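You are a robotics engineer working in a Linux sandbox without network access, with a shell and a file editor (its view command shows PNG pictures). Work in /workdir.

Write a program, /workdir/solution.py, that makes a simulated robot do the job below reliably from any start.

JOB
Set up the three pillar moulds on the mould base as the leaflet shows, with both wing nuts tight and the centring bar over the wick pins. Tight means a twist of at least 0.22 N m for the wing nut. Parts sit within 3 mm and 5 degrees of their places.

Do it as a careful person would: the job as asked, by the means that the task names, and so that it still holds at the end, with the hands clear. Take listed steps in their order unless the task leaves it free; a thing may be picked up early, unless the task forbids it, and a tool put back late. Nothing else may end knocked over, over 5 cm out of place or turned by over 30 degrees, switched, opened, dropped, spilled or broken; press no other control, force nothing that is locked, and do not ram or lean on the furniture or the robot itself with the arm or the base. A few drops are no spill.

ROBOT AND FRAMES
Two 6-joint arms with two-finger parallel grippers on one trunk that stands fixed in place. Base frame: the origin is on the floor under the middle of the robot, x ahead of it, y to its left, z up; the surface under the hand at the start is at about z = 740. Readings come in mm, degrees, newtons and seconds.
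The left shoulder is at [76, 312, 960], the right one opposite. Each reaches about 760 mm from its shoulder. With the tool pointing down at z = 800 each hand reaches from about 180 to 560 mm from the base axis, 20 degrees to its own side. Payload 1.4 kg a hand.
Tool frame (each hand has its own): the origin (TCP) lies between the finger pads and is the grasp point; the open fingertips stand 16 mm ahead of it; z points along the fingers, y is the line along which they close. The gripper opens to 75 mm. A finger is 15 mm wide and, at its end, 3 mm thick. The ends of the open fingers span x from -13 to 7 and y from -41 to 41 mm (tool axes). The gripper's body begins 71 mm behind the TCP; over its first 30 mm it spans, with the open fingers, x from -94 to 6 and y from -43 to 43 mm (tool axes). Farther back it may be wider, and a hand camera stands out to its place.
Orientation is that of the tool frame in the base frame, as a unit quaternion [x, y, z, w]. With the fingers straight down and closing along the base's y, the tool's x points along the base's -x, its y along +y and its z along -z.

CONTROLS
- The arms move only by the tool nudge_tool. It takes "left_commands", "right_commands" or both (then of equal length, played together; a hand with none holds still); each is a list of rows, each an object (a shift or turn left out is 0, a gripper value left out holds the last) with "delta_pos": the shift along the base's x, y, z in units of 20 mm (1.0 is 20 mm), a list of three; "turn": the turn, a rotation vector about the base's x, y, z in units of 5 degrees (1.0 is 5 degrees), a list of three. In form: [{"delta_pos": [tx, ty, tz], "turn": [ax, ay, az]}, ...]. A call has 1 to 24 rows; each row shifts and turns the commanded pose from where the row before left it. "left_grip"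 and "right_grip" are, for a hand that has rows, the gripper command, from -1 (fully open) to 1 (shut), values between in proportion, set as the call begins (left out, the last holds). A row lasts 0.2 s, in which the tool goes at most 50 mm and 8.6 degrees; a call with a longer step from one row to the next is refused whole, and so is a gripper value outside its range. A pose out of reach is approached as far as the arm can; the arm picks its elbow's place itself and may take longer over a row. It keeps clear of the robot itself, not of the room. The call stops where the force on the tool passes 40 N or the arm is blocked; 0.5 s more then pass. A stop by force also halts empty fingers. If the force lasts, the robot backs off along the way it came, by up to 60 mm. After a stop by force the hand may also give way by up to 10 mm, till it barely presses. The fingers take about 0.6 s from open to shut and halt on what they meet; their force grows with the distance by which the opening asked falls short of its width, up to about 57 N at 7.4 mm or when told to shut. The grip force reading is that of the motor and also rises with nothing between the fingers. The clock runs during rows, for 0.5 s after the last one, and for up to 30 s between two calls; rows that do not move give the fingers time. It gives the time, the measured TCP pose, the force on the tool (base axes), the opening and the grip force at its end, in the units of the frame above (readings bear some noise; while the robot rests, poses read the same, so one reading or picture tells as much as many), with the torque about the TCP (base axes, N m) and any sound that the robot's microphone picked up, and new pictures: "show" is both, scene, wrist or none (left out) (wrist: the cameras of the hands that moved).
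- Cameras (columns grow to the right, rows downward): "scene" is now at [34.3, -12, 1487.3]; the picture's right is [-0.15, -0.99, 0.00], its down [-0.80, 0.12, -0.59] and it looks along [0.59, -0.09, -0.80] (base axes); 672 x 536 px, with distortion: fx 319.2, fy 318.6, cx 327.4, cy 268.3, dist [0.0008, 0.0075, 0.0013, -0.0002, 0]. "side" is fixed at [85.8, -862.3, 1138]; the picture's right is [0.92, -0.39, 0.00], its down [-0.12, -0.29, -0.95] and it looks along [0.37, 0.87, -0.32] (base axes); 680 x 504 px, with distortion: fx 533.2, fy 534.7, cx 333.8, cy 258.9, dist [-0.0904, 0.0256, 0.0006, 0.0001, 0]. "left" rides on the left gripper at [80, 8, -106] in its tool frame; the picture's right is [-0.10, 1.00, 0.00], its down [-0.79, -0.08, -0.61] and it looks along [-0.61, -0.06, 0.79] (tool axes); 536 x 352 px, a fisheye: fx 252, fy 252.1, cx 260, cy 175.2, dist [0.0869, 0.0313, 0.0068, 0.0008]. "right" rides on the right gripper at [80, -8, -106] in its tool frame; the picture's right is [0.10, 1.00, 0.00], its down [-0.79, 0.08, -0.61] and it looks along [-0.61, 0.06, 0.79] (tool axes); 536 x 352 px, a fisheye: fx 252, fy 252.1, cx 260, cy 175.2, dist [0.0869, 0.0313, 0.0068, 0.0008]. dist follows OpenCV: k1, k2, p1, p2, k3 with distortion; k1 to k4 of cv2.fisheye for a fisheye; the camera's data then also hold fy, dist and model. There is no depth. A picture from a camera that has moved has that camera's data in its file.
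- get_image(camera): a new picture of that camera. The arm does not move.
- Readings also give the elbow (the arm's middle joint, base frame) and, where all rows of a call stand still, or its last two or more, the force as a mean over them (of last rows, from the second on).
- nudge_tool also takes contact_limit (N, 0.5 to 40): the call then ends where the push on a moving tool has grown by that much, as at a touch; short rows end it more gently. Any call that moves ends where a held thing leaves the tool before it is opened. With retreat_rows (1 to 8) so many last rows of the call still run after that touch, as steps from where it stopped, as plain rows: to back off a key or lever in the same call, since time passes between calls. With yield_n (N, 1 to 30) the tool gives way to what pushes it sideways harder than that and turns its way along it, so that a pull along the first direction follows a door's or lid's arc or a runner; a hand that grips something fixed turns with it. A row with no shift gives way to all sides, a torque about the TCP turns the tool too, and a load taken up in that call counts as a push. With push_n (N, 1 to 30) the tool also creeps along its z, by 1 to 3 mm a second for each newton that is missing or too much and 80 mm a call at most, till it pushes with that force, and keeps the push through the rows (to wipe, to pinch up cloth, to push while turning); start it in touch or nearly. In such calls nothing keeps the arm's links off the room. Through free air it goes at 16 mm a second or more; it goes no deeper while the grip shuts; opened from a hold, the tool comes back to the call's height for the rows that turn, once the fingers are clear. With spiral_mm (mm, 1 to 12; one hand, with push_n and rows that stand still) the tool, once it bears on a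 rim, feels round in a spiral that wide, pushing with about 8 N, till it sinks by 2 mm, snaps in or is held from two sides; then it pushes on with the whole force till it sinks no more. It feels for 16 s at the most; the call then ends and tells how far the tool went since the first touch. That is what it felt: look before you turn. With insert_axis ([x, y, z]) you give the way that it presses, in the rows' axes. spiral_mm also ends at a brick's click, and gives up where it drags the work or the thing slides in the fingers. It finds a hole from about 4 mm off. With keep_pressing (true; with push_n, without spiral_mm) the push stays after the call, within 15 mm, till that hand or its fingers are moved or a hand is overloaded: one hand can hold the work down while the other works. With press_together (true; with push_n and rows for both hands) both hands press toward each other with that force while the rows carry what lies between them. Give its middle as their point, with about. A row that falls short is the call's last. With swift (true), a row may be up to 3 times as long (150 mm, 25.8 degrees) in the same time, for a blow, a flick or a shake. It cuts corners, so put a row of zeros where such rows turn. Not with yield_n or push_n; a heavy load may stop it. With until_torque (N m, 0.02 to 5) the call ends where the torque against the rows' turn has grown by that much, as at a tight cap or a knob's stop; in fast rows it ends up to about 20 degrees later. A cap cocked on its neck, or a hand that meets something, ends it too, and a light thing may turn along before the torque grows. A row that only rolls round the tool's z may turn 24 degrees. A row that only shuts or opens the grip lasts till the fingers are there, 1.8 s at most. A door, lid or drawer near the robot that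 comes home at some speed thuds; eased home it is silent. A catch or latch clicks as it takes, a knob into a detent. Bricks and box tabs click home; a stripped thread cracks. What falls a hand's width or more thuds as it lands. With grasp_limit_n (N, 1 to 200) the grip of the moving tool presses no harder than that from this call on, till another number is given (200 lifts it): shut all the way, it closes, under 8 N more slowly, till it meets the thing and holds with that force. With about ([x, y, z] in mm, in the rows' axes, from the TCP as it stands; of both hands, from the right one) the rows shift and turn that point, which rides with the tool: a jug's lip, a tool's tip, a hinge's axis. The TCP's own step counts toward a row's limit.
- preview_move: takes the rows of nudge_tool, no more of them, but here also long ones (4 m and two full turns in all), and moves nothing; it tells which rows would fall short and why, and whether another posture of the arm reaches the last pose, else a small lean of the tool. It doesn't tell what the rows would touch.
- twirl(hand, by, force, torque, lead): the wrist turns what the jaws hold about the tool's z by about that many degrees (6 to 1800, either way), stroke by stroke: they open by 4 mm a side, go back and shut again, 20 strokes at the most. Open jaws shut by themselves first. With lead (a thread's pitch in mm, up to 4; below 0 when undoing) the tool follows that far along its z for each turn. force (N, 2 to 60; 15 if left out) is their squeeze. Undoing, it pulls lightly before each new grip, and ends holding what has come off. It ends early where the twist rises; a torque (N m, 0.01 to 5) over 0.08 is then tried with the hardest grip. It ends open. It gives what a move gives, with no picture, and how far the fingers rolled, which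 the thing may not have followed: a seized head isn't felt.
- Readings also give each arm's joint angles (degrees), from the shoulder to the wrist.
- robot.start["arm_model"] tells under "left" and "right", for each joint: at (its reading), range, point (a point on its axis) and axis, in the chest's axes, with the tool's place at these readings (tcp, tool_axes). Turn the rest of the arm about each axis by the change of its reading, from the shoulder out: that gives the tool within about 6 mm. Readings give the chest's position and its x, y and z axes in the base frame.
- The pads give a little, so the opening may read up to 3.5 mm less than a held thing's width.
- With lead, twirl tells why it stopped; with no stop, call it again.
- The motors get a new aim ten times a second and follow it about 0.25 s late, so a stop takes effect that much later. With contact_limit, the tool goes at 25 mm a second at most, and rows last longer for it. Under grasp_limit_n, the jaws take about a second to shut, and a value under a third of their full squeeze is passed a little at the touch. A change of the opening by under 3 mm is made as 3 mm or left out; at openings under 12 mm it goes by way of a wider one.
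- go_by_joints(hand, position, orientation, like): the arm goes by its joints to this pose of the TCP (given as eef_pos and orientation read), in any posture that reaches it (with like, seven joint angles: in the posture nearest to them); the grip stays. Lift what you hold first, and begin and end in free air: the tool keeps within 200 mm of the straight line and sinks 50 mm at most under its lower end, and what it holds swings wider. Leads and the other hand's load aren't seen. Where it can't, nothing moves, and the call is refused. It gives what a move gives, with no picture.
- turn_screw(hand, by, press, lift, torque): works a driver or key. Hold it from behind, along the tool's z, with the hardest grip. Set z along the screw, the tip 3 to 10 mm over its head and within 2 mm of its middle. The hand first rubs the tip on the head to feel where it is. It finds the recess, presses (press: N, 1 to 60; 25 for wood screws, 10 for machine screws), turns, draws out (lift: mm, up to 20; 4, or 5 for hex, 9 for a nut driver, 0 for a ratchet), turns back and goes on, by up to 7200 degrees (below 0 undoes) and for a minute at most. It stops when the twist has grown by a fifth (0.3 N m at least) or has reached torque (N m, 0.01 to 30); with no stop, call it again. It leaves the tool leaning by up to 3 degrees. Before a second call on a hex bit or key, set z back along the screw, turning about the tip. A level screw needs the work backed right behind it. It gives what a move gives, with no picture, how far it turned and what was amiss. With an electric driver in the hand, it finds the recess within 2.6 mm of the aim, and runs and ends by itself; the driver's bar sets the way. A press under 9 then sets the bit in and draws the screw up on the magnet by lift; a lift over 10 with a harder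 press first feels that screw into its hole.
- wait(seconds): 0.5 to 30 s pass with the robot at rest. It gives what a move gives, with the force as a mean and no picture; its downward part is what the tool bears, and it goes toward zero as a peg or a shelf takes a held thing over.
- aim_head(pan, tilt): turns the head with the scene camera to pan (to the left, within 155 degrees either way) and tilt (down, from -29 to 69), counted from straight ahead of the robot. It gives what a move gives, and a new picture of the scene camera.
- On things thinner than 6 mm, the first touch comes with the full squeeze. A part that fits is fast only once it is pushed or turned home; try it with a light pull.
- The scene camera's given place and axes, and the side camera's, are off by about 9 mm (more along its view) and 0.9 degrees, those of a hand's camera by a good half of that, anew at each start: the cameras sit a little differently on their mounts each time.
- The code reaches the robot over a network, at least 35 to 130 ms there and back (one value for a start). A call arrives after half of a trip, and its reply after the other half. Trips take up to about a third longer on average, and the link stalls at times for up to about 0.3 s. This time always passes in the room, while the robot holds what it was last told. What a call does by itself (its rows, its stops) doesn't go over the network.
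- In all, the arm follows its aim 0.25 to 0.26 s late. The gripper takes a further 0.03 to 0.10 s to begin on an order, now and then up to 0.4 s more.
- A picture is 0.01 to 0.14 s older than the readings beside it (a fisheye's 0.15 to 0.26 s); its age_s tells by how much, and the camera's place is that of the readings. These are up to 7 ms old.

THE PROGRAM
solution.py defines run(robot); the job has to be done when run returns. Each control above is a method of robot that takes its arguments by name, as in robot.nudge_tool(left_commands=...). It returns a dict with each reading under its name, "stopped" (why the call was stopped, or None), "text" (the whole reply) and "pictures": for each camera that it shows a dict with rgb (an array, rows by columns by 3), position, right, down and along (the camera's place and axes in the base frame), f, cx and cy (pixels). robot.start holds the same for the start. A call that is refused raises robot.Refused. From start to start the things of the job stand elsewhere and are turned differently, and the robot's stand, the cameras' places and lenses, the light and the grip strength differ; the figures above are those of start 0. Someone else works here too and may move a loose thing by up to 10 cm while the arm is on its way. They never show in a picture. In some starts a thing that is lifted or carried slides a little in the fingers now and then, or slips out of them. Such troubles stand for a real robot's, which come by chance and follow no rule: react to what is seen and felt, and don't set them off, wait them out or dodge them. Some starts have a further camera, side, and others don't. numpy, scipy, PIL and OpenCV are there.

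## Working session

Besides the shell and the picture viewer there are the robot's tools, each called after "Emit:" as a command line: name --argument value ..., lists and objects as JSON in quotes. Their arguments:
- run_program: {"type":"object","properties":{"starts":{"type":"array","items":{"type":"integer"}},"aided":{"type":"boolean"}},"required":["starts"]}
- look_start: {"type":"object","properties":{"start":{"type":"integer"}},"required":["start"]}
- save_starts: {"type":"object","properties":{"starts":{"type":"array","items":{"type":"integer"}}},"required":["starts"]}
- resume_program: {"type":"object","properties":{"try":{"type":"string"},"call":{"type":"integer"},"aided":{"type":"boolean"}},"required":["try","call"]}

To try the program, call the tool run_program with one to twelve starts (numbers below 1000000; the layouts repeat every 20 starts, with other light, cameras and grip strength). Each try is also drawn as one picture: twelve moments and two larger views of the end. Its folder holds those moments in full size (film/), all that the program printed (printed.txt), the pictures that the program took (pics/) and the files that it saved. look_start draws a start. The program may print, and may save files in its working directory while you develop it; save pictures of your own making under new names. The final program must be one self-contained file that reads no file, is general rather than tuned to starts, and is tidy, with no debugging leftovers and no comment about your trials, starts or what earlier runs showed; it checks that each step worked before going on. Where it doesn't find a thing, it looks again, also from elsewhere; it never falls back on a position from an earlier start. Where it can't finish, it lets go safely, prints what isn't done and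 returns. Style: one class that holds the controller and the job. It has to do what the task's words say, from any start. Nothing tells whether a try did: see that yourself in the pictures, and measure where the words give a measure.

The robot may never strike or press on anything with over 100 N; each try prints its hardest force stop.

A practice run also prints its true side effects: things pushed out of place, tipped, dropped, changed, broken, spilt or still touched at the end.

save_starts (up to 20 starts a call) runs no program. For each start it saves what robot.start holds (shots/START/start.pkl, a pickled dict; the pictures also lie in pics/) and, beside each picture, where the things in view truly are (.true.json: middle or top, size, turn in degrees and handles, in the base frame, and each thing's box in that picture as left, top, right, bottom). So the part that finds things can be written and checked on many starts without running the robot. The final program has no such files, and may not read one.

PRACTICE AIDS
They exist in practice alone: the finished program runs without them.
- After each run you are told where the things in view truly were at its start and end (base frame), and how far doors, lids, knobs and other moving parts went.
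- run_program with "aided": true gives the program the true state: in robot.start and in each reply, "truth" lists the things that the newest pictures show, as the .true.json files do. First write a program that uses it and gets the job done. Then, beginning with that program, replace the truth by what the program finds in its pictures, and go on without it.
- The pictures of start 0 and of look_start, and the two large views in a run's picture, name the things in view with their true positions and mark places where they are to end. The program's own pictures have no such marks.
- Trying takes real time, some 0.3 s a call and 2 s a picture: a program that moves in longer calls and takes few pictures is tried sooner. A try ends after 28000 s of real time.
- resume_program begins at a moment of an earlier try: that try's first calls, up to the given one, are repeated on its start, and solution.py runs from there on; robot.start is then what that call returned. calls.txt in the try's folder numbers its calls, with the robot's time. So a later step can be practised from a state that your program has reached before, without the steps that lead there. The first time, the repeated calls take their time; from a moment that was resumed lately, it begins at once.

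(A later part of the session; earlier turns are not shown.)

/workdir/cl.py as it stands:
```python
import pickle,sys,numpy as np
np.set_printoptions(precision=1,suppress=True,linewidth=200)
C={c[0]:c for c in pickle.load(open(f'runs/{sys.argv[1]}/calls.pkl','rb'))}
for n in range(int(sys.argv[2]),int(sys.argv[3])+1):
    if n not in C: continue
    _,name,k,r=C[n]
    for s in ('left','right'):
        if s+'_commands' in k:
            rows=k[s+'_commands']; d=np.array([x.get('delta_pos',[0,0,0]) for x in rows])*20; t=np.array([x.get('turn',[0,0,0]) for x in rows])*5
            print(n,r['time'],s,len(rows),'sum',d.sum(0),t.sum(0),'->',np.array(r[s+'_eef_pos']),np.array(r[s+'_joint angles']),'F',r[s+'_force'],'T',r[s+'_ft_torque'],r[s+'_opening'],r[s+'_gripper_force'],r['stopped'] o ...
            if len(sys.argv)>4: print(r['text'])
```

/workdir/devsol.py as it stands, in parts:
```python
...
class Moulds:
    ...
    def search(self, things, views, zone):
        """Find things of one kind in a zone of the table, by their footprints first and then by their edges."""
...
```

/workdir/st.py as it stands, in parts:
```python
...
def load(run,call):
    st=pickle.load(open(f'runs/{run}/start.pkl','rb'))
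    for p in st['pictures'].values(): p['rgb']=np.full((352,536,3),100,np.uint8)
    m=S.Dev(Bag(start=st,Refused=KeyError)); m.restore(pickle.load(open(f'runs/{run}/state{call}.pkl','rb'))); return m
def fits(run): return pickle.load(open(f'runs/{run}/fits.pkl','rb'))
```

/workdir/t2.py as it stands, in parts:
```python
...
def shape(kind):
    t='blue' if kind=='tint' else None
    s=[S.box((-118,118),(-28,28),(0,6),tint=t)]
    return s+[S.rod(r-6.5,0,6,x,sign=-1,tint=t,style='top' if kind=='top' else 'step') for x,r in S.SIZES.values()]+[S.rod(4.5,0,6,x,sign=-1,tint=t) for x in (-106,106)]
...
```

```bash
cd /workdir && n=$(grep -n 'MARK clamp plate' runs/040_start17/log.txt | cut -d: -f1); tail -n +$n runs/040_start17/log.txt | grep '>>\|==' | grep -v 'hover\|lower\|found' | cut -c1-180 | awk '!/HOLD/ || ++c%6==1' | head -90; tail -22 runs/040_start17/log.txt | cut -c1-220
```

```text
== MARK clamp plate call 713 t 1136.8
>> INSPECT wing nut ([344.0, -216.0, 755.0], 85, 116) ([353.0, -214.0, 755.0], 85.0, 116)
>> PLAN wing nut right cost 15.4 final False grasp 13 [ 335.2 -215.   759.1] [ 345.4 -216.7  759. ] tilts 0 0 116
>> HOLD [ 0.2 -0.  -0.3 -0.  -0.6 -0. ] ([352.0, -218.0, 781.0], -119, 115) ([361.0, -216.0, 781.0], 60.0, 116)
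>> INSPECT wing nut ([354.0, -222.0, 755.0], 59, 116) ([363.0, -220.0, 755.0], 59.0, 116)
>> PLAN wing nut right cost 10.8 final False grasp 11 [ 346.7 -217.3  759.1] [ 510.  -218.8  753.5] tilts 30 49 37
>> INSPECT wing nut ([509.0, -219.0, 759.0], -119, 0) ([518.0, -218.0, 759.0], 60.0, 0)
>> PLAN wing nut right cost 1.6 final True grasp 2 [ 509.1 -219.5  749.1] [372.  -73.9 856.7] tilts 15 15 0
>> THREAD True [  0.4   0.3  -1.2  -0.3  -0.  -59.6] [1.0, -0.7, -0.2]
>> SEAT wing nut True ([372.0, -74.0, 867.0], -29, 0) ([382.0, -73.0, 865.0], 152.0, 0)
== MARK wing nut call 813 t 1288.7
>> INSPECT wing nut ([398.0, -191.0, 755.0], -50, 95) ([407.0, -190.0, 755.0], -51.0, 95)
>> PLAN wing nut right cost 9.7 final False grasp 25 [ 405.6 -184.9  756.1] [ 490.  -224.1  753.5] tilts 26 32 37
>> INSPECT wing nut ([488.0, -227.0, 759.0], -179, 0) ([497.0, -226.0, 759.0], -180.0, 0)
>> PLAN wing nut right cost 8.4 final False grasp 2 [ 488.2 -227.   749. ] [ 421.  -220.6  749. ] tilts 15 15 0
>> INSPECT wing nut ([422.0, -220.0, 759.0], -120, 0) ([430.0, -218.0, 759.0], 60.0, 0)
>> PLAN wing nut left cost 4.8 final True grasp 5 [ 421.8 -220.1  749. ] [570.9  -0.4 856.7] tilts 48 48 0
>> HOLD [-0.3 -0.   0.6 -0.1  0.5  0.1] ([572.0, 1.0, 878.0], -89, 0) ([576.0, 2.0, 880.0], 90.0, 0)
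>> THREAD False [ 17.4 -10.5  21.2  -1.2  -5.1 -60. ] [-1.5, 1.6, -0.4]
>> THREAD False [ 14.8 -11.1  23.1  -0.6  -4.9 -60.9] [-1.5, 0.9, -0.1]
>> THREAD False [ 17.3 -11.6  28.9  -0.8  -5.9 -60.9] [-0.5, 0.5, 0.6]
>> THREAD False [ 21.6 -14.5  41.6  -1.   -7.2 -61.2] [0.2, 0.0, 0.3]
>> THREAD False [ 11.3 -10.4  11.7  -0.8  -4.5 -61. ] [-1.6, 0.3, -0.8]
>> HOLD [-0.7  0.1  0.2 -0.1  0.7  0.1] ([571.0, -0.0, 872.0], -89, 0) ([572.0, 0.0, 874.0], 91.0, 24)
>> THREAD False [ 14.9 -11.9  24.9  -0.7  -6.2 -61. ] [2.0, -1.1, -0.5]
>> THREAD False [ 14.1 -13.   20.9  -1.4  -5.1 -60.5] [0.7, -0.4, -0.1]
>> THREAD False [ 11.4 -12.8  19.8  -1.3  -4.7 -61. ] [-1.9, 0.4, 0.2]
>> THREAD False [ 14.9 -12.8  24.6  -0.9  -5.5 -61.1] [-2.4, 0.5, -1.5]
>> THREAD False [ 18.6 -16.7  37.1  -1.1  -6.6 -60.8] [0.2, 0.3, 1.1]
>> THREAD False [ 20.3 -14.7  30.6  -0.6  -7.5 -60.8] [0.5, -1.3, 0.6]
>> HOLD [-1.  -0.  -0.2  0.   0.1 -0. ] ([571.0, -1.0, 872.0], -89, 0) ([571.0, 0.0, 875.0], 91.0, 37)
>> THREAD False [ 13.5 -14.   19.9  -0.6  -5.5 -60.9] [-0.7, 1.1, 0.2]
>> SEAT wing nut False ([571.0, -1.0, 872.0], -89, 0) ([571.0, 0.0, 875.0], 91.0, 37)
>> SETBACK wing nut it does not go into its place call 1081
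>> INSPECT wing nut ([410.0, -213.0, 759.0], -119, 0) ([419.0, -211.0, 759.0], 61.0, 0)
>> PLAN wing nut left cost 5.7 final True grasp 4 [ 409.6 -212.8  749. ] [570.9  -0.4 856.7] tilts 38 38 0
>> THREAD False [ 15.4 -10.   23.8  -0.8  -5.3 -60.2] [1.6, 0.2, -0.5]
>> THREAD True [  2.8  -2.9  -3.1  -1.   -0.6 -59.8] [2.5, -1.7, -0.1]
>> SEAT wing nut True ([571.0, -0.0, 867.0], -149, 1) ([581.0, 0.0, 865.0], 31.0, 0)
== MARK wing nut call 1159 t 1829.2
>> STROKE False ([372.0, -74.0, 866.0], -161, 0) ([382.0, -73.0, 865.0], 152.0, 0)
>> STROKE False ([372.0, -74.0, 866.0], -167, 0) ([382.0, -73.0, 865.0], 18.0, 0)
>> STROKE False ([372.0, -74.0, 865.0], -168, 0) ([382.0, -73.0, 864.0], -165.0, 0)
>> STROKE False ([372.0, -74.0, 864.0], -173, 0) ([382.0, -73.0, 864.0], 9.0, 0)
>> STROKE False ([372.0, -74.0, 864.0], -166, 0) ([382.0, -73.0, 863.0], -174.0, 0)
>> STROKE False ([372.0, -74.0, 863.0], -173, 0) ([382.0, -73.0, 862.0], 10.0, 0)
>> STROKE False ([372.0, -74.0, 862.0], -166, 0) ([382.0, -73.0, 862.0], -174.0, 0)
>> STROKE False ([372.0, -74.0, 862.0], -169, 0) ([382.0, -73.0, 861.0], 13.0, 0)
>> STROKE False ([372.0, -74.0, 861.0], -165, 0) ([382.0, -73.0, 861.0], -171.0, 0)
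>> STROKE False ([372.0, -74.0, 861.0], -168, 0) ([382.0, -73.0, 860.0], 14.0, 0)
>> STROKE True ([372.0, -74.0, 860.0], -63, 0) ([381.0, -73.0, 859.0], -170.0, 0)
== MARK wing nut call 1318 t 2138.6
>> SETBACK wing nut it slipped out of the fingers call 1333
>> STROKE True ([372.0, -74.0, 860.0], -63, 0) ([381.0, -73.0, 859.0], -170.0, 0)
1318 2138.6 wait r n0 {'seconds': 0.5} [382.4 -75.7 895.6] F[-0.4 -0.3 -0.7] o48.7 
== MARK wing nut call 1318 t 2138.6
1319 2142.9 nudge r n18  [ 117.5 -401.   992.2] F[ 1.6 -0.5  0.7] o48.7 
1320 2146.9 nudge l n17  [561.6  14.2 919. ] F[-2.   0.4  1. ] o49.0 
1321 2148.0 wait r n0 {'seconds': 0.5} [ 117.4 -400.9  992.1] F[ 0.8 -0.2  0.1] o48.7 
   fit#1296 base pic[1322] score 0.71 seen 1786 d [-1.2  0.3 -0.5  0.5  0.4  0.4]
   fit#1297 base pic[1322] score 0.71 seen 1789 d [-1.2  0.3 -0.5  0.5  0.4  0.4]
   fit#1298 wing nut pic[1322] score 0.48 seen 171 d [-0.4  2.9 -0.9  0.  -0.  -9.5]
   fit#1299 wing nut pic[1322] score 0.50 seen 172 d [-0.4  2.8 -1.   0.  -0.  -9.3]
1323 2149.9 nudge l n5  [568.5  11.  911.9] F[-1.8  0.  -0.6] o49.0 
1324 2151.3 nudge l n4  [573.2   1.5 897.4] F[ 1.6 -0.9  0. ] o49.0 
1325 2152.5 nudge l n3  [577.   -5.6 900.5] F[-1.4  1.  -1. ] o49.0 
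1326 2153.7 nudge l n3  [572.2  -3.9 889.1] F[2.1 0.5 0.3] o49.0 
1327 2155.2 nudge l n4  [573.   -3.2 898. ] F[-0.7  0.3 -1.9] o49.0 
1328 2156.2 nudge l n1 {'left_grip': 1.0, 'grasp_limit_n': 200} [574.   -2.5 898.3] F[ 1.6 -0.7  0.3] o37.4 
1329 2158.4 nudge l n6 {'until_torque': 0.25} [581.2  -4.  894.4] F[-6.6  1.4 -0.5] o37.4 
1330 2159.7 nudge l n3 {'until_torque': 0.25} [608.8   6.5 932.9] F[-6.2  4.1  1.6] o2.3 stopped in row 3 (left hand): the held thing left the tool; the commanded pose is now the measured one | stopped in row 3 (left han
1331 2160.8 wait r n0 {'seconds': 0.5} [ 117.3 -400.8  991.9] F[ 0.1 -1.1 -0.2] o48.7 
1332 2161.8 wait r n0 {'seconds': 0.5} [ 117.3 -400.8  991.9] F[0.5 0.1 0.2] o48.7 
1333 2162.9 wait r n0 {'seconds': 0.5} [ 117.3 -400.8  991.9] F[-0.4  1.3  0.6] o48.7 
>> SETBACK wing nut it slipped out of the fingers call 1333
```

```bash
cd /workdir && n=$(grep -n 'THREAD False' runs/040_start17/log.txt | head -1 | cut -d: -f1); c=$(sed -n "$((n-1))p" runs/040_start17/log.txt | cut -d' ' -f1); python cl.py 040_start17 $((c-7)) $((c+3)) | cut -c1-200; python cl.py 040_start17 1323 1330 | cut -c1-200; python cl.py 040_start17 1329 1330 v | grep -v '^right\|^chest\|^head\|^left_\|^time' | cut -c1-400; sed -n 1,126p src/kin.py
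```

```text
904 1434.4 left 4 sum [ 0.5 -2.4 -2.7] [-0.3 -0.2 -0. ] -> [564.  -14.9 904.7] [ 38.1  43.9   0.   74.3  14.  118.8  26.6] F [-1.5, 1.8, 0.4] T [0.02, 0.01, -0.01] 38.0 21.1 
905 1435.8 left 4 sum [-0.7 -0.9 -5. ] [-0.1 -0.  -0. ] -> [565.1 -16.4 902.9] [ 38.1  44.2   0.   74.4  13.1 118.8  26.8] F [0.7, -1.1, 0.8] T [-0.01, 0.0, -0.01] 38.0 22.1 
906 1437.2 left 4 sum [-1.   0.8 -3.1] [ 0.5  0.  -0.1] -> [565.8 -17.2 902.8] [ 38.1  44.2   0.   74.6  12.6 118.8  26.7] F [-0.6, 0.2, 2.6] T [0.03, 0.11, 0.01] 38.0 22.0 
907 1438.7 left 4 sum [-2.7  1.9 -4.1] [ 0.7  0.6 -0.1] -> [565.8 -17.5 902.7] [ 38.2  44.2   0.   74.8  12.3 119.   26.7] F [2.2, -2.2, 1.6] T [0.01, 0.04, -0.02] 38.0 21.7 
908 1439.9 left 3 sum [-6.4  4.6 -9.7] [ 0.9  2.8 -0.3] -> [566.2 -16.2 902.1] [ 38.   44.1   0.   74.9  12.2 118.7  26.7] F [1.8, -2.3, 2.8] T [0.03, -0.02, 0.02] 38.0 21.8 
909 1443.3 left 14 sum [6.6 8.  0.9] [  2.5  -1.1 -60.2] -> [563.8  -2.6 892.9] [ 25.9  43.2   0.   77.1  12.8  65.6 -24.3] F [0.3, -0.2, 0.5] T [-0.01, -0.01, 0.03] 38.0 22.0 
910 1444.5 left 3 sum [ 29.3 -15.6  64.1] [ -5.6 -11.4  -0.1] -> [587.1 -13.3 924.2] [ 25.9  42.7   0.   75.5   6.8  65.8 -24.4] F [-0.6, -0.2, -2.9] T [0.06, 0.05, 0.02] 38.0 21.4 
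911 1445.7 left 3 sum [ -2.5   2.9 -19.4] [0.8 3.  0.6] -> [588.  -13.9 926. ] [ 25.8  42.8   0.   75.3   6.6  65.3 -23.9] F [-1.5, 1.6, -0.4] T [0.02, -0.04, 0.04] 38.0 21.5 
912 1449.9 left 18 sum [-23.2   0.1 -17.1] [-5.9  9.1 59.7] -> [564.2 -13.6 912.2] [ 38.   43.2   0.   73.9  14.8 119.   26.5] F [2.5, -1.6, -0.7] T [0.0, 0.03, -0.06] 38.0 21.9 
913 1451.1 left 3 sum [-0.8 -3.3 -1.7] [-0.3  0.4 -0.5] -> [564.2 -16.8 910.5] [ 38.2  43.9   0.   72.8  15.6 118.8  26.9] F [-0.1, -0.7, -0.2] T [0.04, 0.0, 0.01] 38.0 21.8 
914 1452.3 left 3 sum [-0.   1.7  2.5] [ 0.2 -0.6  0. ] -> [563.9 -15.9 908.6] [ 38.2  43.8   0.   73.4  15.  118.9  26.8] F [1.4, -1.3, -0.2] T [-0.02, 0.03, -0.02] 38.0 22.0 
1323 2149.9 left 5 sum [ 6.   0.5 -7.9] [ 2.1 -0.3 -9.6] -> [568.5  11.  911.9] [ 23.3  43.2   0.   72.2  20.7  58.8 -35.6] F [-1.8, 0.0, -0.6] T [-0.02, -0.03, 0.01] 49.0 0.2 
1324 2151.3 left 4 sum [  4.2  -9.5 -10.2] [ 0.  -0.   0.5] -> [573.2   1.5 897.4] [ 24.1  45.9   0.   70.7  19.1  59.4 -34.9] F [1.6, -0.9, 0.0] T [-0.01, 0.02, -0.03] 49.0 0.1 
1325 2152.5 left 3 sum [ 2.2 -6.4 -1.9] [-0.1 -0.3  0.1] -> [577.   -5.6 900.5] [ 24.6  47.    0.   68.5  19.5  59.5 -34.6] F [-1.4, 1.0, -1.0] T [0.01, -0.02, 0.0] 49.0 0.1 
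1326 2153.7 left 3 sum [-3.5  1.6 -2.2] [0.2 0.3 0.4] -> [572.2  -3.9 889.1] [ 24.7  47.    0.   70.5  18.4  60.  -34.1] F [2.1, 0.5, 0.3] T [0.01, 0.04, -0.05] 49.0 0.0 
1327 2155.2 left 4 sum [1.7 0.7 9.4] [-0.4 -0.8 -0.3] -> [573.   -3.2 898. ] [ 24.7  46.3   0.   70.   19.3  60.  -34.3] F [-0.7, 0.3, -1.9] T [0.0, 0.02, -0.01] 49.0 0.0 
1328 2156.2 left 1 sum [0 0 0] [0 0 0] -> [574.   -2.5 898.3] [ 24.6  46.2   0.   70.1  19.   60.2 -34.2] F [1.6, -0.7, 0.3] T [-0.04, 0.01, -0.04] 37.4 58.0 
1329 2158.4 left 6 sum [  3.    0.5 -10.6] [  2.7   0.1 -20.3] -> [581.2  -4.  894.4] [ 22.3  59.6   0.   43.7  44.7  48.3 -56.8] F [-6.6, 1.4, -0.5] T [-0.15, 0.19, 0.09] 37.4 57.7 
1330 2159.7 left 3 sum [ 0.6 -0.1 -1.5] [ 0.5 -0.1 -5.1] -> [608.8   6.5 932.9] [ 20.6  65.5   0.   24.8  55.1  47.9 -64.2] F [-6.2, 4.1, 1.6] T [0.07, 0.16, 0.02] 2.3 58.3 stopped in row 3 (left hand
1329 2158.4 left 6 sum [  3.    0.5 -10.6] [  2.7   0.1 -20.3] -> [581.2  -4.  894.4] [ 22.3  59.6   0.   43.7  44.7  48.3 -56.8] F [-6.6, 1.4, -0.5] T [-0.15, 0.19, 0.09] 37.4 57.7 
left joints allow a turn about the tool's z of: [60.0, -20.0]
1330 2159.7 left 3 sum [ 0.6 -0.1 -1.5] [ 0.5 -0.1 -5.1] -> [608.8   6.5 932.9] [ 20.6  65.5   0.   24.8  55.1  47.9 -64.2] F [-6.2, 4.1, 1.6] T [0.07, 0.16, 0.02] 2.3 58.3 stopped in row 3 (left hand): the held thing left the tool; the commanded pose is now the measured one
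left joints allow a turn about the tool's z of: [50.0, 0.0]
stopped in row 3 (left hand): the held thing left the tool; the commanded pose is now the measured one
from vis import *
#--
JOINTS = [0, 1, 3, 4, 5, 6]
STIFFNESS = np.radians([80, 80, 80, 10, 10, 10]) * 1000
SAG = np.array([0, .03, .03, .3, .75, .5])
FOLDED = [-28, 123, 82, 90]


def reading(reply, side):
    return frame(reply[side + '_eef_pos'], Rotation.from_quat(reply[side + '_orientation']).as_matrix())


def make_arm(start, side):
    model = start['arm_model'][side]
    chest = frame(start['chest position'], np.array(start['chest axes']).T)
    arm = Bag(side=side, at=np.array(model['at'])[JOINTS], limits=np.array(model['range'])[JOINTS],
              points=put(chest, model['point'])[JOINTS], axes=unit(model['axis'])[JOINTS] @ chest[:3, :3].T,
              home=chest @ frame(model['tcp'], Rotation.from_matrix(np.array(model['tool_axes']).T).as_matrix()))
    arm.wrist = arm.points[5] + arm.axes[5] * ((arm.points[4] - arm.points[5]) @ arm.axes[5])
    arm.parked = np.array([0 if side == 'left' else -60, *FOLDED, 0.])
    return arm


def links(arm, q):
    """How far each of the six links has moved from its place in the arm's model; q may be an array of postures."""
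    q = np.asarray(q, float)
    out = np.zeros((6,) + q.shape[:-1] + (4, 4))
    out[..., 3, 3] = 1
    for i, (point, axis) in enumerate(zip(arm.points, arm.axes)):
        R = spin(axis, q[..., i] - arm.at[i])
        out[i, ..., :3, :3], out[i, ..., :3, 3] = R, point - R @ point
        if i:
            out[i] = out[i - 1] @ out[i]
    return out


def forward(arm, q):
    return links(arm, q)[5] @ arm.home


def inverse(arm, T):
    """The elbow-up joint angles for one or many tool poses; the elbow is straight where the arm is too short."""
    up, pitch, _, _, swing, roll = arm.axes
    foot, shoulder, elbow, forearm = arm.points[:4]

    def apply(R, v):
        return (R @ v[..., None])[..., 0]
    G = T @ inv(arm.home)
    wrist = G[..., :3, :3] @ arm.wrist + G[..., :3, 3] - foot
    outward = np.cross(up, pitch) * np.sign(np.cross(up, pitch) @ (arm.wrist - foot))
    q1 = angle(up, outward, wrist)
    R = spin(up, -q1) @ G[..., :3, :3]
    lean = angle(pitch, roll, R @ roll)
    R = spin(pitch, -lean) @ R
    q5 = angle(swing, roll, R @ roll)
    q6 = angle(roll, swing, spin(swing, -q5) @ R @ swing)
    span = apply(spin(up, -q1), wrist) + foot - spin(pitch, lean) @ (arm.wrist - forearm) - shoulder
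    upper, lower = elbow - shoulder, forearm - elbow
    a, b = np.linalg.norm(upper), np.linalg.norm(lower)
    cos = ((span * span).sum(-1) - a * a - b * b) / (2 * a * b)
    bend = angle(pitch, upper, lower)
    q3 = np.sign(bend) * np.degrees(np.arccos(np.clip(cos, -1, 1))) - bend
    q2 = angle(pitch, upper + spin(pitch, q3) @ lower, span)
    middle = arm.limits.mean(1)
    return middle + wrap(arm.at + np.stack([q1, q2, q3, lean - q2 - q3, q5, q6], -1) - middle)


def gravity(arm, q):
    """The torque (N m) of the arm's own weight at each joint."""
    L = links(arm, q)
    p = arm.points
    masses = [(1, .6, (p[1] + p[2]) / 2), (1, .7, p[2]), (2, .5, (p[2] + p[3]) / 2), (2, .4, p[3]), (3, .4, p[4]),
              (4, .4, p[5]), (5, .7, put(arm.home, [-35, 0, -85]))]
    torque = np.zeros(np.shape(q))
    for i in range(1, 6):
        lever = sum(kg * (L[k] @ [*at, 1] - L[i] @ [*p[i], 1]) for k, kg, at in masses if k >= i)[..., :3]
        torque[..., i] = (cross(lever, -.0098 * Z) * (L[i][..., :3, :3] @ arm.axes[i])).sum(-1)
    return torque


def strain(arm, q, point, force):
    """How far the joints' aims must lie beyond the joints for the arm to push on a point with a force."""
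    L = links(arm, q)
    levers = point - np.einsum('nij,nj->ni', L[:, :3], np.c_[arm.points, np.ones(6)])
    return (np.cross(levers, force) * np.einsum('nij,nj->ni', L[:, :3, :3], arm.axes)).sum(1) / STIFFNESS


def set_errors(arm, errors):
    """Take on the errors of the camera's mount, the joints' zeros, their sag and the arm's foot."""
    mount, arm.offset, sag, foot = errors
    arm.mount = arm.given @ frame(mount[:3], turn(mount[3:]))
    arm.sag = SAG + sag
    arm.foot = arm.stand = frame(arm.points[0] + foot[:3], turn(foot[3:] - .9 * Y)) @ frame(-arm.points[0])


def carried(arm, q, play=0):
    """Where the tool truly is at these joint readings."""
    return arm.foot @ forward(arm, q + play + arm.offset + arm.sag * gravity(arm, q))


def joints(arm, T):
    """The joint readings at which the tool truly is at these poses."""
    q = inverse(arm, inv(arm.foot) @ T)
    return q - arm.offset - arm.sag * gravity(arm, q)


def between(A, B, step=30., degrees=6.):
    """Poses on the straight way from A to B, without A."""
    d = gap(B, A)
    n = int(max(np.linalg.norm(d[:3]) / step, np.linalg.norm(d[3:]) / degrees)) + 1
    return np.array([moved(A, d * (i + 1) / n) for i in range(n)])


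def pointing(azimuth, tilt=0., roll=0.):
    """Tool axes that point down, leaning toward the azimuth by tilt and rolled about the tool's own z."""
    return spin(Z, azimuth) @ spin(Y, 180 - np.asarray(tilt, float)) @ spin(Z, roll)


def room(arm, q):
    """How many degrees the postures keep from the joints' limits, from a stretched elbow and from the other arm."""
    limits = arm.limits + [[0, 0], [0, 0], [26, -18], [0, 0], [15, -15], [0, 0]]
    apart = np.linalg.norm(forward(arm, q)[..., None, :2, 3] - arm.neighbour, axis=-1)
    return np.concatenate([q - limits[:, 0], limits[:, 1] - q, (apart - 200) / 4], -1).min(-1)


@lru_cache
```

```bash
cd /workdir && cat > aim.py <<'E'
import re,glob,sys,numpy as np,ast
np.set_printoptions(precision=1,suppress=True,linewidth=200)
for f in sorted(sum((glob.glob(f'runs/{p}*/log.txt') for p in sys.argv[1:]),[])):
    L=[l for l in open(f) if l.startswith('>>')]; out=[]
    for i,l in enumerate(L):
        if l.startswith('>> PLAN') and 'final True' in l:
            name=l.split(' cost')[0][8:]; tilt=l.split('tilts')[1].split()[1]; n=0; res=None; hold=None; first=None
            for m in L[i+1:]:
                if m.startswith('>> HOLD') and n==0: hold=m
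                if m.startswith(('>> THREAD','>> PUSH','>> SLIP')): n+=1
                if m.startswith('>> SEAT'): res=m; break
            if 'nut' in name and hold and res:
                g=lambda s:[np.array(ast.literal_eval(x)) for x in re.findall(r'\((\[[^\]]*\])',s)]
                try:
                    h,r=g(hold),g(res); out.append(f"{name.split()[-1][0]}{tilt} n{n} {((h[1]-h[0])-(r[1]-r[0]))[:2]}")
                except Exception as e: out.append('?')
            elif n>1: out.append(f'{name}{tilt} n{n}')
    print(f[5:16],' | '.join(out))
E
python aim.py 03 04; python - <<'E'
import re,glob,collections
d=collections.defaultdict(list)
for f in glob.glob('/workdir/runs/0[34]*/log.txt'):
    name=None
    for l in open(f):
        if l.startswith('>> PLAN'): name=l.split(' cost')[0].split()[-2]+(' rough' if 'rough' in l else '')
        m=re.search(r"_grip': 1.0, 'grasp_limit_n': (\d+).* o([\d.]+)",l)
        if m: d[name,m[1]].append(float(m[2]))
for k,v in d.items(): print(k,len(v),sorted(set(v)) if len(set(v))<30 else (sorted(v)[:8],sorted(v)[-8:]))
E
```

```text
030_start0/ 
030_start10 
030_start2/ 
030_start3/ 
030_start4/ 
030_start5/ 
030_start6/ 
030_start7/ 
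030_start8/ 
030_start9/ 
031_start1/ 
031_start11 
031_start12 
031_start13 
031_start14 
031_start15 
031_start16 
031_start17 
031_start18 
031_start19 
032_start13 large tube right24 n5 | medium tube left24 n2 | r12 n1 [1. 2.] | r0 n1 [-1.  1.] | centring bar right15 n4
032_start3/ large wick pin left46 n2 | small tube right36 n3 | r38 n1 [-2. -2.] | r27 n1 [0. 1.]
032_start4/ r0 n1 [0. 1.]
032_start8/ 
033_start3/ small tube right36 n6
034_start3/ 
035_start13 
036_start10 small wick pin left26 n3 | large tube right36 n2 | small tube right36 n5 | r0 n1 [1. 0.] | r15 n1 [-1.  0.]
036_start12 r12 n1 [0. 0.] | r27 n3 [16. -9.] | r27 n1 [2. 0.]
036_start16 
036_start3/ medium tube right24 n2 | small tube right36 n6 | r38 n2 [-14.  -3.] | r0 n1 [0. 0.]
036_start5/ large tube left24 n2 | medium tube left24 n2 | r27 n2 [1. 1.] | r15 n1 [ 0. -1.]
036_start7/ medium wick pin left16 n4
036_start9/ small tube right24 n2 | r38 n1 [-1.  0.]
037_start3/ 
038_start12 
038_start23 
038_start3/ 
039_start23 
040_start16 small seal left12 n4
040_start17 large tube left60 n4 | r15 n1 [-2.  1.] | l48 n12 [ 4. -1.] | l38 n2 [-4.  1.]
040_start3/ medium tube right24 n4 | small tube right36 n6 | r38 n1 [-1. -1.] | r38 n1 [ 1. -2.] | centring bar right30 n2
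040_start6/ 
040_start7/ small wick pin left26 n2 | large tube left36 n2 | small tube right24 n6 | r15 n1 [0. 1.] | r0 n1 [1. 1.] | centring bar right42 n3
040_start9/ large wick pin right26 n2 | medium tube right24 n2 | small tube right24 n2 | r38 n1 [-2.  0.] | r0 n1 [0. 0.]
('seal', '20') 64 [0.0, 0.7, 2.1, 2.8, 2.9, 3.0, 3.2, 3.4, 3.5, 3.6, 3.7, 3.8, 4.0, 4.1, 4.2, 4.3, 4.4]
('pin', '200') 44 [2.5, 2.6, 2.7, 2.8, 2.9, 3.0, 3.1, 5.6]
('tube', '15') 61 [33.1, 33.2, 33.3, 33.4, 33.5, 40.9, 41.0, 41.1, 41.2, 41.3, 41.4, 41.5, 41.7, 48.7, 48.9, 49.0, 49.1, 49.2, 49.3, 49.4, 49.5, 49.6, 49.7]
('tube rough', '15') 4 [33.3, 41.3, 49.0]
('plate', '40') 19 [0.0, 19.4, 19.6, 19.7, 19.8, 20.2, 20.5, 20.6, 21.1, 55.8]
('nut', '25') 75 [38.0, 38.1, 38.2, 38.3, 38.4, 38.5, 38.6]
('nut', '200') 248 [0.0, 12.1, 12.2, 12.3, 12.4, 12.5, 12.6, 12.7, 12.8, 12.9, 13.0, 13.1, 13.3, 13.5, 13.7, 37.4, 37.6, 37.7, 37.8, 37.9, 38.0]
('bar', '200') 8 [14.8, 15.0, 15.1, 15.2, 15.3]
('nut rough', '25') 2 [10.4, 13.9]
('bar rough', '200') 2 [15.1]
(None, '200') 2 [2.5]
('pin rough', '200') 1 [0.0]
('nut', '10') 7 [3.0, 3.3]
('bar', '20') 1 [15.5]
```

```bash
cd /workdir && for k in 'cost 4.8 final True grasp 5' 'cost 5.7 final True grasp 4'; do n=$(grep -n "PLAN wing nut left $k" runs/040_start17/log.txt | cut -d: -f1); sed -n "$((n-1)),$((n+48))p" runs/040_start17/log.txt | grep -v wait | cut -c1-170 | awk '/THREAD/{print;exit}1'; done
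```

```text
>> INSPECT wing nut ([422.0, -220.0, 759.0], -120, 0) ([430.0, -218.0, 759.0], 60.0, 0)
>> PLAN wing nut left cost 4.8 final True grasp 5 [ 421.8 -220.1  749. ] [570.9  -0.4 856.7] tilts 48 48 0
876 1395.1 nudge r n15  [ 117.9 -398.   986.4] F[ 1.8 -0.5  0.2] o49.0 
877 1396.1 nudge l n1 {'left_grip': -0.46666666666666656, 'grasp_limit_n': 200} [173.7 299.9 991. ] F[ 0.7 -0.2  1.1] o55.1 
878 1401.4 nudge l n23  [ 378.2 -222.4  837.9] F[0.8 0.2 0.5] o55.1 
   fit#1137 clamp board pic[880] score 0.75 seen 1284 d [-0.5  0.9 -5.   0.1  0.1  0.1]
   fit#1138 clamp board pic[880] score 0.41 seen 1280 d [-0.2 -0.   2.6  0.   0.4 -0. ]
   fit#1139 wing nut pic[880] score 0.71 seen 153 d [ 2.1 -1.1 -0.4  0.   0.   0.2]
   fit#1140 wing nut pic[880] score 0.71 seen 153 d [ 2.1 -1.1 -0.4  0.   0.   0.2]
881 1404.5 nudge l n6  [ 396.7 -233.6  815.3] F[-0.1 -1.2  0.2] o55.1 
882 1405.9 nudge l n4  [ 408.9 -235.9  804.9] F[-0.6 -0.6  0.9] o55.1 
883 1407.1 nudge l n3  [ 413.5 -238.2  799.1] F[-1.9  1.6  0.2] o55.1 
884 1408.2 nudge l n3  [ 412.  -239.1  799.8] F[-0.5  0.8  0.6] o55.1 
885 1409.5 nudge l n3  [ 411.8 -240.6  802. ] F[-1.2  0.9  0.4] o55.1 
886 1411.2 nudge l n1 {'left_grip': 1.0, 'grasp_limit_n': 25} [ 411.7 -240.6  801.9] F[ 1.2 -0.4 -0.5] o38.0 
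887 1413.4 nudge l n8  [ 412.6 -237.3  825.5] F[ 0.1  0.1 -0.5] o38.0 
888 1416.9 nudge l n14  [565.1 -12.9 921.6] F[ 1.3 -2.2 -0.2] o38.0 
889 1418.1 nudge l n3  [564.5 -12.2 916.8] F[-1.8  1.3 -0.4] o38.0 
890 1419.3 nudge l n3  [565.8 -12.5 916.6] F[-1.5  1.2 -0.2] o38.0 
>> hover [ 0.2 -0.  15.6 -0.1 -0.1  0.1] [-1.5, 1.2, -0.2]
   fit#1141 base pic[892] score 0.81 seen 959 d [-0.9 -0.4 -0.9  0.1  0.1 -0. ]
   fit#1142 base pic[892] score 0.81 seen 959 d [-0.9 -0.4 -0.9  0.1  0.1  0. ]
   fit#1143 wing nut pic[892] score 0.56 seen 157 d [-0.3 -0.   0.6 -0.1  0.5  0.1]
   fit#1144 wing nut pic[892] score 0.56 seen 157 d [-0.3 -0.   0.6 -0.1  0.5  0.1]
   fit#1145 wing nut pic[892] score 0.56 seen 157 d [-0.3 -0.   0.6 -0.1  0.5  0.1]
>> HOLD [-0.3 -0.   0.6 -0.1  0.5  0.1] ([572.0, 1.0, 878.0], -89, 0) ([576.0, 2.0, 880.0], 90.0, 0)
893 1421.8 nudge l n3  [565.2 -14.8 913.5] F[ 0.4 -0.7  0.5] o38.0 
894 1423.0 nudge l n3  [564.8 -15.7 908.6] F[ 0.6 -0.3  1.7] o38.0 
895 1424.3 nudge l n3  [562.9 -15.1 905.6] F[ 1.7 -1.2  0. ] o38.0 
896 1425.5 nudge l n3  [563.2 -15.9 907.5] F[ 0.9 -0.2  0.9] o38.0 
>> hover [-0.3 -0.1  2.4  0.2  0.  -0.2] [0.9, -0.2, 0.9]
   fit#1146 base pic[898] score 0.79 seen 1144 d [-0.3 -0.9 -0.3  0.1  0.1  0.2]
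   fit#1147 base pic[898] score 0.79 seen 1144 d [-0.3 -0.9 -0.3  0.1  0.1  0.2]
   fit#1148 wing nut pic[898] score 0.53 seen 154 d [-0.3 -0.   0.6  0.   0.5 -0. ]
   fit#1149 wing nut pic[898] score 0.53 seen 154 d [-0.3 -0.   0.7  0.   0.5 -0. ]
   fit#1150 wing nut pic[898] score 0.53 seen 154 d [-0.3 -0.   0.7  0.   0.5 -0. ]
>> HOLD [-0.3 -0.   0.7  0.   0.5 -0. ] ([570.0, -0.0, 868.0], -90, 0) ([574.0, 0.0, 870.0], 90.0, 0)
899 1428.0 nudge l n3  [562.7 -15.3 907.9] F[-0.8  1.  -2. ] o38.0 
900 1429.2 nudge l n3  [564.1 -15.  910.1] F[-1.5 -0.6 -0.5] o38.0 
901 1430.4 nudge l n3  [565.6 -14.9 912.3] F[-0.5  0.4 -0.4] o38.0 
902 1431.6 nudge l n3  [566.4 -15.8 911.9] F[ 1.  -1.   0.2] o38.0 
>> hover [ 2.  -1.9  6.  -0.2 -0.6  0. ] [1.0, -1.0, 0.2]
903 1433.0 nudge l n4  [564.7 -13.6 906.8] F[ 0.5  0.3 -1. ] o38.0 
904 1434.4 nudge l n4  [564.  -14.9 904.7] F[-1.5  1.8  0.4] o38.0 
905 1435.8 nudge l n4  [565.1 -16.4 902.9] F[ 0.7 -1.1  0.8] o38.0 
906 1437.2 nudge l n4  [565.8 -17.2 902.8] F[-0.6  0.2  2.6] o38.0 
907 1438.7 nudge l n4  [565.8 -17.5 902.7] F[ 2.2 -2.2  1.6] o38.0 
>> INSPECT wing nut ([410.0, -213.0, 759.0], -119, 0) ([419.0, -211.0, 759.0], 61.0, 0)
>> PLAN wing nut left cost 5.7 final True grasp 4 [ 409.6 -212.8  749. ] [570.9  -0.4 856.7] tilts 38 38 0
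1101 1746.7 nudge r n24  [ 138.4 -408.6  977.9] F[ 1.   0.9 -3.1] o49.0 
1102 1748.3 nudge r n5  [ 117.8 -398.3  988.7] F[-0.2  0.5  0.3] o49.0 
1103 1749.3 nudge l n1 {'left_grip': -0.46666666666666656, 'grasp_limit_n': 200} [170.1 299.6 990.1] F[ 1.5 -0.7  0.3] o55.0 
1104 1754.3 nudge l n22  [ 376.3 -221.4  834.6] F[0.4 0.1 0.5] o55.0 
   fit#1229 clamp board pic[1106] score 0.76 seen 1270 d [-1.5  0.8 -4.7  0.   0.1  0. ]
   fit#1230 clamp board pic[1106] score 0.53 seen 1253 d [ 3.5 -4.8 -6.2  0.4  0.2  0.1]
   fit#1231 wing nut pic[1106] score 0.71 seen 153 d [ 1.7 -0.9 -0.3  0.1 -0.  -0.1]
   fit#1232 wing nut pic[1106] score 0.71 seen 153 d [ 1.7 -0.9 -0.3  0.1 -0.  -0.1]
1107 1757.4 nudge l n6  [ 389.2 -227.6  810.7] F[-1.6  2.9  0.4] o55.0 
1108 1758.8 nudge l n4  [ 399.7 -232.1  804. ] F[-2.  3.  0.] o55.0 
1109 1760.0 nudge l n3  [ 404.  -234.7  797.8] F[-3.1  5.5 -0.7] o55.0 
1110 1761.2 nudge l n3  [ 403.6 -235.9  798.4] F[-0.3 -0.3 -0.4] o55.0 
1111 1762.4 nudge l n3  [ 403.1 -236.2  798.3] F[-1.9  0.4  0.2] o55.0 
1112 1764.2 nudge l n1 {'left_grip': 1.0, 'grasp_limit_n': 25} [ 403.3 -235.8  796.4] F[ 1.6 -1.5 -0.4] o38.2 
1113 1766.4 nudge l n8  [ 403.2 -231.8  819.8] F[-0.5  0.8 -1.9] o38.2 
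1114 1769.7 nudge l n13  [569.8 -13.3 917.4] F[ 3.4 -1.4 -0.1] o38.2 
1115 1770.9 nudge l n3  [570.4 -13.7 912.1] F[ 2.4 -2.3 -0.4] o38.2 
>> hover [-0.  -0.1 16.  -0.1 -0.  -0. ] [2.4, -2.3, -0.4]
   fit#1233 base pic[1117] score 0.82 seen 980 d [-0.4 -1.  -0.4  0.1 -0.1  0.2]
   fit#1234 base pic[1117] score 0.82 seen 980 d [-0.4 -1.  -0.4  0.1 -0.   0.2]
   fit#1235 wing nut pic[1117] score 0.49 seen 144 d [-1.5 -0.   0.4  0.1  0.1 -0.2]
   fit#1236 wing nut pic[1117] score 0.49 seen 144 d [-1.4 -0.   0.3  0.1  0.1 -0.2]
   fit#1237 wing nut pic[1117] score 0.49 seen 144 d [-1.4 -0.1  0.4  0.1  0.1 -0.2]
>> HOLD [-1.5 -0.   0.4  0.1  0.1 -0.2] ([571.0, 1.0, 879.0], -89, 0) ([576.0, 3.0, 881.0], 90.0, 0)
1118 1773.5 nudge l n3  [570.6 -15.6 905.5] F[-2.4  2.6 -1.2] o38.2 
1119 1774.7 nudge l n3  [568.8 -18.8 905.2] F[-1.   0.6 -0.8] o38.2 
1120 1775.9 nudge l n3  [568.2 -17.1 901.5] F[ 1.7 -1.  -0.1] o38.2 
1121 1777.1 nudge l n3  [567.  -15.5 902.3] F[-0.3  0.2 -0.7] o38.2 
>> hover [-3.   0.3  2.6  0.4  0.4 -0.1] [-0.3, 0.2, -0.7]
   fit#1238 base pic[1123] score 0.81 seen 1183 d [-0.9 -1.  -0.6  0.1  0.   0.4]
   fit#1239 base pic[1123] score 0.81 seen 1183 d [-1.  -1.  -0.6  0.1  0.   0.4]
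   fit#1240 wing nut pic[1123] score 0.41 seen 141 d [-0.9  0.   0.2  0.  -0.  -0.1]
   fit#1241 wing nut pic[1123] score 0.41 seen 142 d [-0.8  0.   0.3  0.   0.1 -0. ]
   fit#1242 wing nut pic[1123] score 0.41 seen 141 d [-0.9  0.   0.3  0.   0.1 -0.1]
>> HOLD [-0.8  0.   0.3  0.   0.1 -0. ] ([568.0, -0.0, 869.0], -89, 1) ([574.0, 1.0, 872.0], 90.0, 1)
1124 1779.7 nudge l n3  [570.5 -16.6 907.3] F[-2.   1.9 -0.6] o38.2 
1125 1780.9 nudge l n3  [570.9 -16.7 904.7] F[ 0.9 -0.7  0.3] o38.2 
1126 1782.1 nudge l n3  [568.6 -14.6 900. ] F[ 0.1 -1.5  0.2] o38.2 
1127 1783.3 nudge l n3  [569.5 -15.3 905. ] F[-1.9  0.4 -1.1] o38.2 
>> hover [-0.4  0.1  5.1  0.1  0.1  0. ] [-1.9, 0.4, -1.1]
1128 1784.7 nudge l n4  [570.  -15.5 904.9] F[-0.6  0.2  0.2] o38.2 
1129 1786.1 nudge l n4  [570.5 -15.7 899.3] F[ 0.8 -1.8  1.2] o38.2 
1130 1787.5 nudge l n4  [570.  -16.  896.9] F[ 1.  -2.1  0.6] o38.2 
1131 1788.9 nudge l n4  [569.9 -16.7 896.2] F[-1.8  1.1  0.4] o38.2 
1132 1790.3 nudge l n4  [570.1 -17.2 896.3] F[1.5 0.  2.7] o38.2 
```

```bash
cd /workdir && grep -n '^def match' -A95 src/vis.py | cut -c1-190
```

```text
265:def match(v, o, reach):
266-    """The nearest clear edge across each outline point: its offset in pixels and its weight."""
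267-    s, g = profiles(v, o, reach)
268-    mid, before, after = g[:, 1:-1], g[:, :-2], g[:, 2:]
269-    worth = (mid >= before) * (mid > after) * mid / (mid + 12) * np.exp(-(s[1:-1] / reach) ** 2)
270-    i = np.arange(len(g)), worth.argmax(1)
271-    offset = s[1:-1][i[1]] + .25 * (after[i] - before[i]) / np.maximum(2 * mid[i] - before[i] - after[i], 1e-3)
272-    weight = (worth[i] > 0) * mid[i] ** 2 / (mid[i] ** 2 + 36)
273-    return np.clip(offset, -reach, reach), weight
274-
275-
276-def fit(views, shape, T, doubt, others=(), reaches=(5, 3, 2, 2), prior=None, slack=.01, mates=()):
277-    """Move the shape till its edges lie on those in the views.
278-
279-    doubt is how far (mm, degrees) the prior may be off; each view may be shifted by about slack mm."""
280-    prior = T if prior is None else prior
281-    n = 6 + 2 * len(views)
282-    stiff = np.diag([0] * 6 + [(np.linalg.norm(v.T[:3, 3] - T[:3, 3]) / v.f[0] / slack) ** 2 for v in views for _ in 'uv'])
283-    stiff[:6, :6] = np.diag(1 / np.array(doubt, float) ** 2) if np.ndim(doubt) == 1 else np.linalg.inv(doubt)
284-    shifts = np.zeros((len(views), 2))
285-    for reach in reaches:
286-        rows, misses, weights, spans = [], [], [], []
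287-        for i, v in enumerate(views):
288-            o = outline(v, shape, T, others, mates)
289-            if len(o.P) > 5:
290-                A = np.zeros((len(o.P), n))
291-                A[:, :6] = np.transpose([((pixel(v, put(moved(T, d), o.P)) - o.uv) * o.normal).sum(1) * 20
292-                                         for d in np.eye(6) / 20])
293-                A[:, 6 + 2 * i:8 + 2 * i] = o.normal
294-                o.uv = o.uv + shifts[i]
295-                offset, weight = match(v, o, reach)
296-                rows, misses, weights, spans = rows + [A], misses + [-offset], weights + [weight], spans + [o.span]
297-        if not rows:
298-            return Bag(T=T, score=0., seen=0., info=stiff[:6, :6])
299-        A, r, weight, span = map(np.concatenate, (rows, misses, weights, spans))
300-        d = np.zeros(n)
301-        for soft in (reach / 2, reach / 3, reach / 4, reach / 5):
302-            w = .5 * weight * span / (1 + ((r + A @ d) / soft) ** 2)
303-            info = A.T @ (A * w[:, None]) + stiff
304-            d = -np.linalg.solve(info, A.T @ (w * r) + stiff @ np.r_[gap(T, prior), shifts.ravel()])
305-        T, shifts = moved(T, d[:6]), shifts + d[6:].reshape(-1, 2)
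306-    return Bag(T=T, score=(weight * span) @ np.exp(-(r + A @ d) ** 2) / span.sum(), seen=span.sum(),
307-               info=np.linalg.inv(np.linalg.inv(info)[:6, :6]))
308-
309-
310-def grain(image):
311-    """Edge direction as a doubled-angle vector that saturates with contrast."""
312-    gx, gy = (cv2.Sobel(image, -1, *d).reshape(image.shape[:2] + (-1,)) / 8 for d in ((1, 0), (0, 1)))
313-    return np.dstack([(gx * gx - gy * gy).sum(2), 2 * (gx * gy).sum(2)]) / ((gx * gx + gy * gy).sum(2) + 30)[..., None]
314-
315-
316-def slide(views, shape, T, reach, others=(), mates=(), turns=(0,), level=False):
317-    """Try shifts within reach pixels, across the line of sight or on the level; gives the pose that the views bear out best."""
318-    outlines = [outline(v, shape, T, others, mates) for v in views]
319-    P = np.concatenate([o.P for o in outlines])
320-    if len(P) < 6:
321-        return T
322-    middle, last = put(T, P).mean(0), views[-1]
323-    axis = Z if level else unit(middle - last.T[:3, 3])
324-    across = unit(np.cross(axis, X if level else last.T[:3, 1]))
325-    a, b, spins = spread(*[np.arange(-reach, reach + .1, 1.5)] * 2, turns)
326-    R = spin(axis, spins)
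327-    shifts = (np.outer(a, across) + np.outer(b, np.cross(axis, across))) * np.linalg.norm(middle - last.T[:3, 3]) / last.f[0]
328-    poses, votes = frames(middle + shifts - R @ middle, R) @ T, 0
329-    stride = 1 + len(P) // 400
330-    for v, o in zip(views, outlines):
331-        if len(o.P):
332-            if not hasattr(v, 'grain'):
333-                v.grain = cv2.GaussianBlur(grain(v.channels[..., :3]) * v.free[..., None], (0, 0), 1.2)
334-            doubled = np.c_[o.normal[:, 0] ** 2 - o.normal[:, 1] ** 2, 2 * o.normal.prod(1)] * o.span[:, None]
335-            points = np.insert(o.P, 3, 1, axis=1)[::stride].astype(np.float32)
336-            batches = np.array_split((inv(v.T) @ poses)[:, :3].swapaxes(1, 2).astype(np.float32), 1 + len(poses) // 400)
337-            votes = votes + np.concatenate([sample(v.grain, lens(v, points @ B)).reshape(len(B), -1) @ doubled[::stride].ravel()
338-                                            for B in batches])
339-    return poses[np.argmax(votes * (1 - .15 * (a * a + b * b) / reach ** 2))]
```

```bash
cd /workdir && cat > pk.py <<'E'
import glob,pickle,sys,numpy as np,collections
np.set_printoptions(precision=1,suppress=True,linewidth=220)
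D=collections.defaultdict(list)
for f in sorted(sum((glob.glob(f'runs/{p}*/fits.pkl') for p in sys.argv[1:]),[])):
    F=[x for x in pickle.load(open(f,'rb')) if np.shape(x['doubt'])==(6,) and list(x['doubt'])==[4,4,.7,.5,.5,2]]
    for a,b in zip(F[::2],F[1::2]):
        x=max(a,b,key=lambda x:x['score']); eye=x['views'][0][2][:3,3]; s=x['T0'][:3,3]-eye; h=s*[1,1,0]; el=np.degrees(np.arctan2(-s[2],np.linalg.norm(h))); h/=np.linalg.norm(h)
        d=x['T'][:3,3]-x['T0'][:3,3]
        if x['score']>.35: D[x['name'].split()[-1]+('L' if x['T0'][2,2]<.8 else ''),int(el>32)].append((el,d@h,d@[-h[1],h[0],0],d[2]))
for k in sorted(D):
    v=np.array(D[k]); print(k,len(v),'mean',v.mean(0),'sd',v.std(0), np.sort(v[:,1]) if len(v)<30 else '')
E
python pk.py 036 040 032
```

```text
('bar', 0) 1 mean [24.1  0.4 -0.5 -0.4] sd [0. 0. 0. 0.] [0.4]
('bar', 1) 9 mean [51.2  0.5 -0.5  0.1] sd [14.8  1.3  0.5  0.4] [-1.5 -0.   0.   0.3  0.4  0.4  0.9  0.9  3.5]
('nut', 0) 8 mean [29.2  1.1  0.1 -0.5] sd [2.5 1.  0.5 0.2] [-0.4 -0.3  0.5  1.1  1.6  1.8  2.   2.4]
('nut', 1) 17 mean [55.9 -0.1  0.8 -0.1] sd [11.7  1.6  2.8  0.1] [-6.5 -0.2 -0.2 -0.1  0.2  0.2  0.3  0.3  0.3  0.3  0.4  0.5  0.5  0.5  0.6  0.7  0.7]
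('nutL', 0) 17 mean [16.8  2.4 -0.8  0.1] sd [3.5 2.4 1.7 0.4] [-1.8 -0.1  0.3  0.5  0.5  1.4  1.8  2.2  2.3  2.7  2.8  3.2  3.7  3.7  3.8  4.9  9.2]
('nutL', 1) 37 mean [69.5 -0.1 -0.3 -0.2] sd [15.6  0.9  0.7  0.2] 
('pin', 0) 1 mean [26.9  4.6 -0.  -0.3] sd [0. 0. 0. 0.] [4.6]
('pin', 1) 43 mean [48.6  1.6 -0.1 -0.1] sd [9.2 2.1 0.7 0.1] 
('pinL', 1) 1 mean [55.9  3.8  3.2  0.2] sd [0. 0. 0. 0.] [3.8]
('plate', 1) 18 mean [42.9 -0.5 -0.3 -0.1] sd [5.6 2.1 2.5 0.7] [-9.  -1.  -0.6 -0.6 -0.4 -0.2 -0.2 -0.1 -0.1 -0.   0.2  0.2  0.2  0.3  0.5  0.5  1.   1.1]
('seal', 0) 3 mean [31.1 -0.9 -0.2 -0.7] sd [0.2 0.5 0.3 0.2] [-1.4 -1.1 -0.2]
('seal', 1) 61 mean [48.3  0.1 -0.1 -0.1] sd [8.7 0.9 0.5 0.4] 
('tube', 1) 40 mean [47.6 -1.7 -0.2  0.7] sd [5.  0.8 0.6 0.4] 
('tubeL', 0) 10 mean [14.3 -2.  -0.7  0.2] sd [3.  1.7 2.1 1.3] [-5.1 -4.2 -2.5 -2.3 -2.2 -2.  -1.3 -1.2 -0.9  1.4]
('tubeL', 1) 11 mean [63.7  0.4  0.4 -0. ] sd [10.7  0.8  1.4  0.8] [-0.9 -0.5 -0.4  0.1  0.1  0.5  0.6  0.8  1.   1.6  1.8]
```

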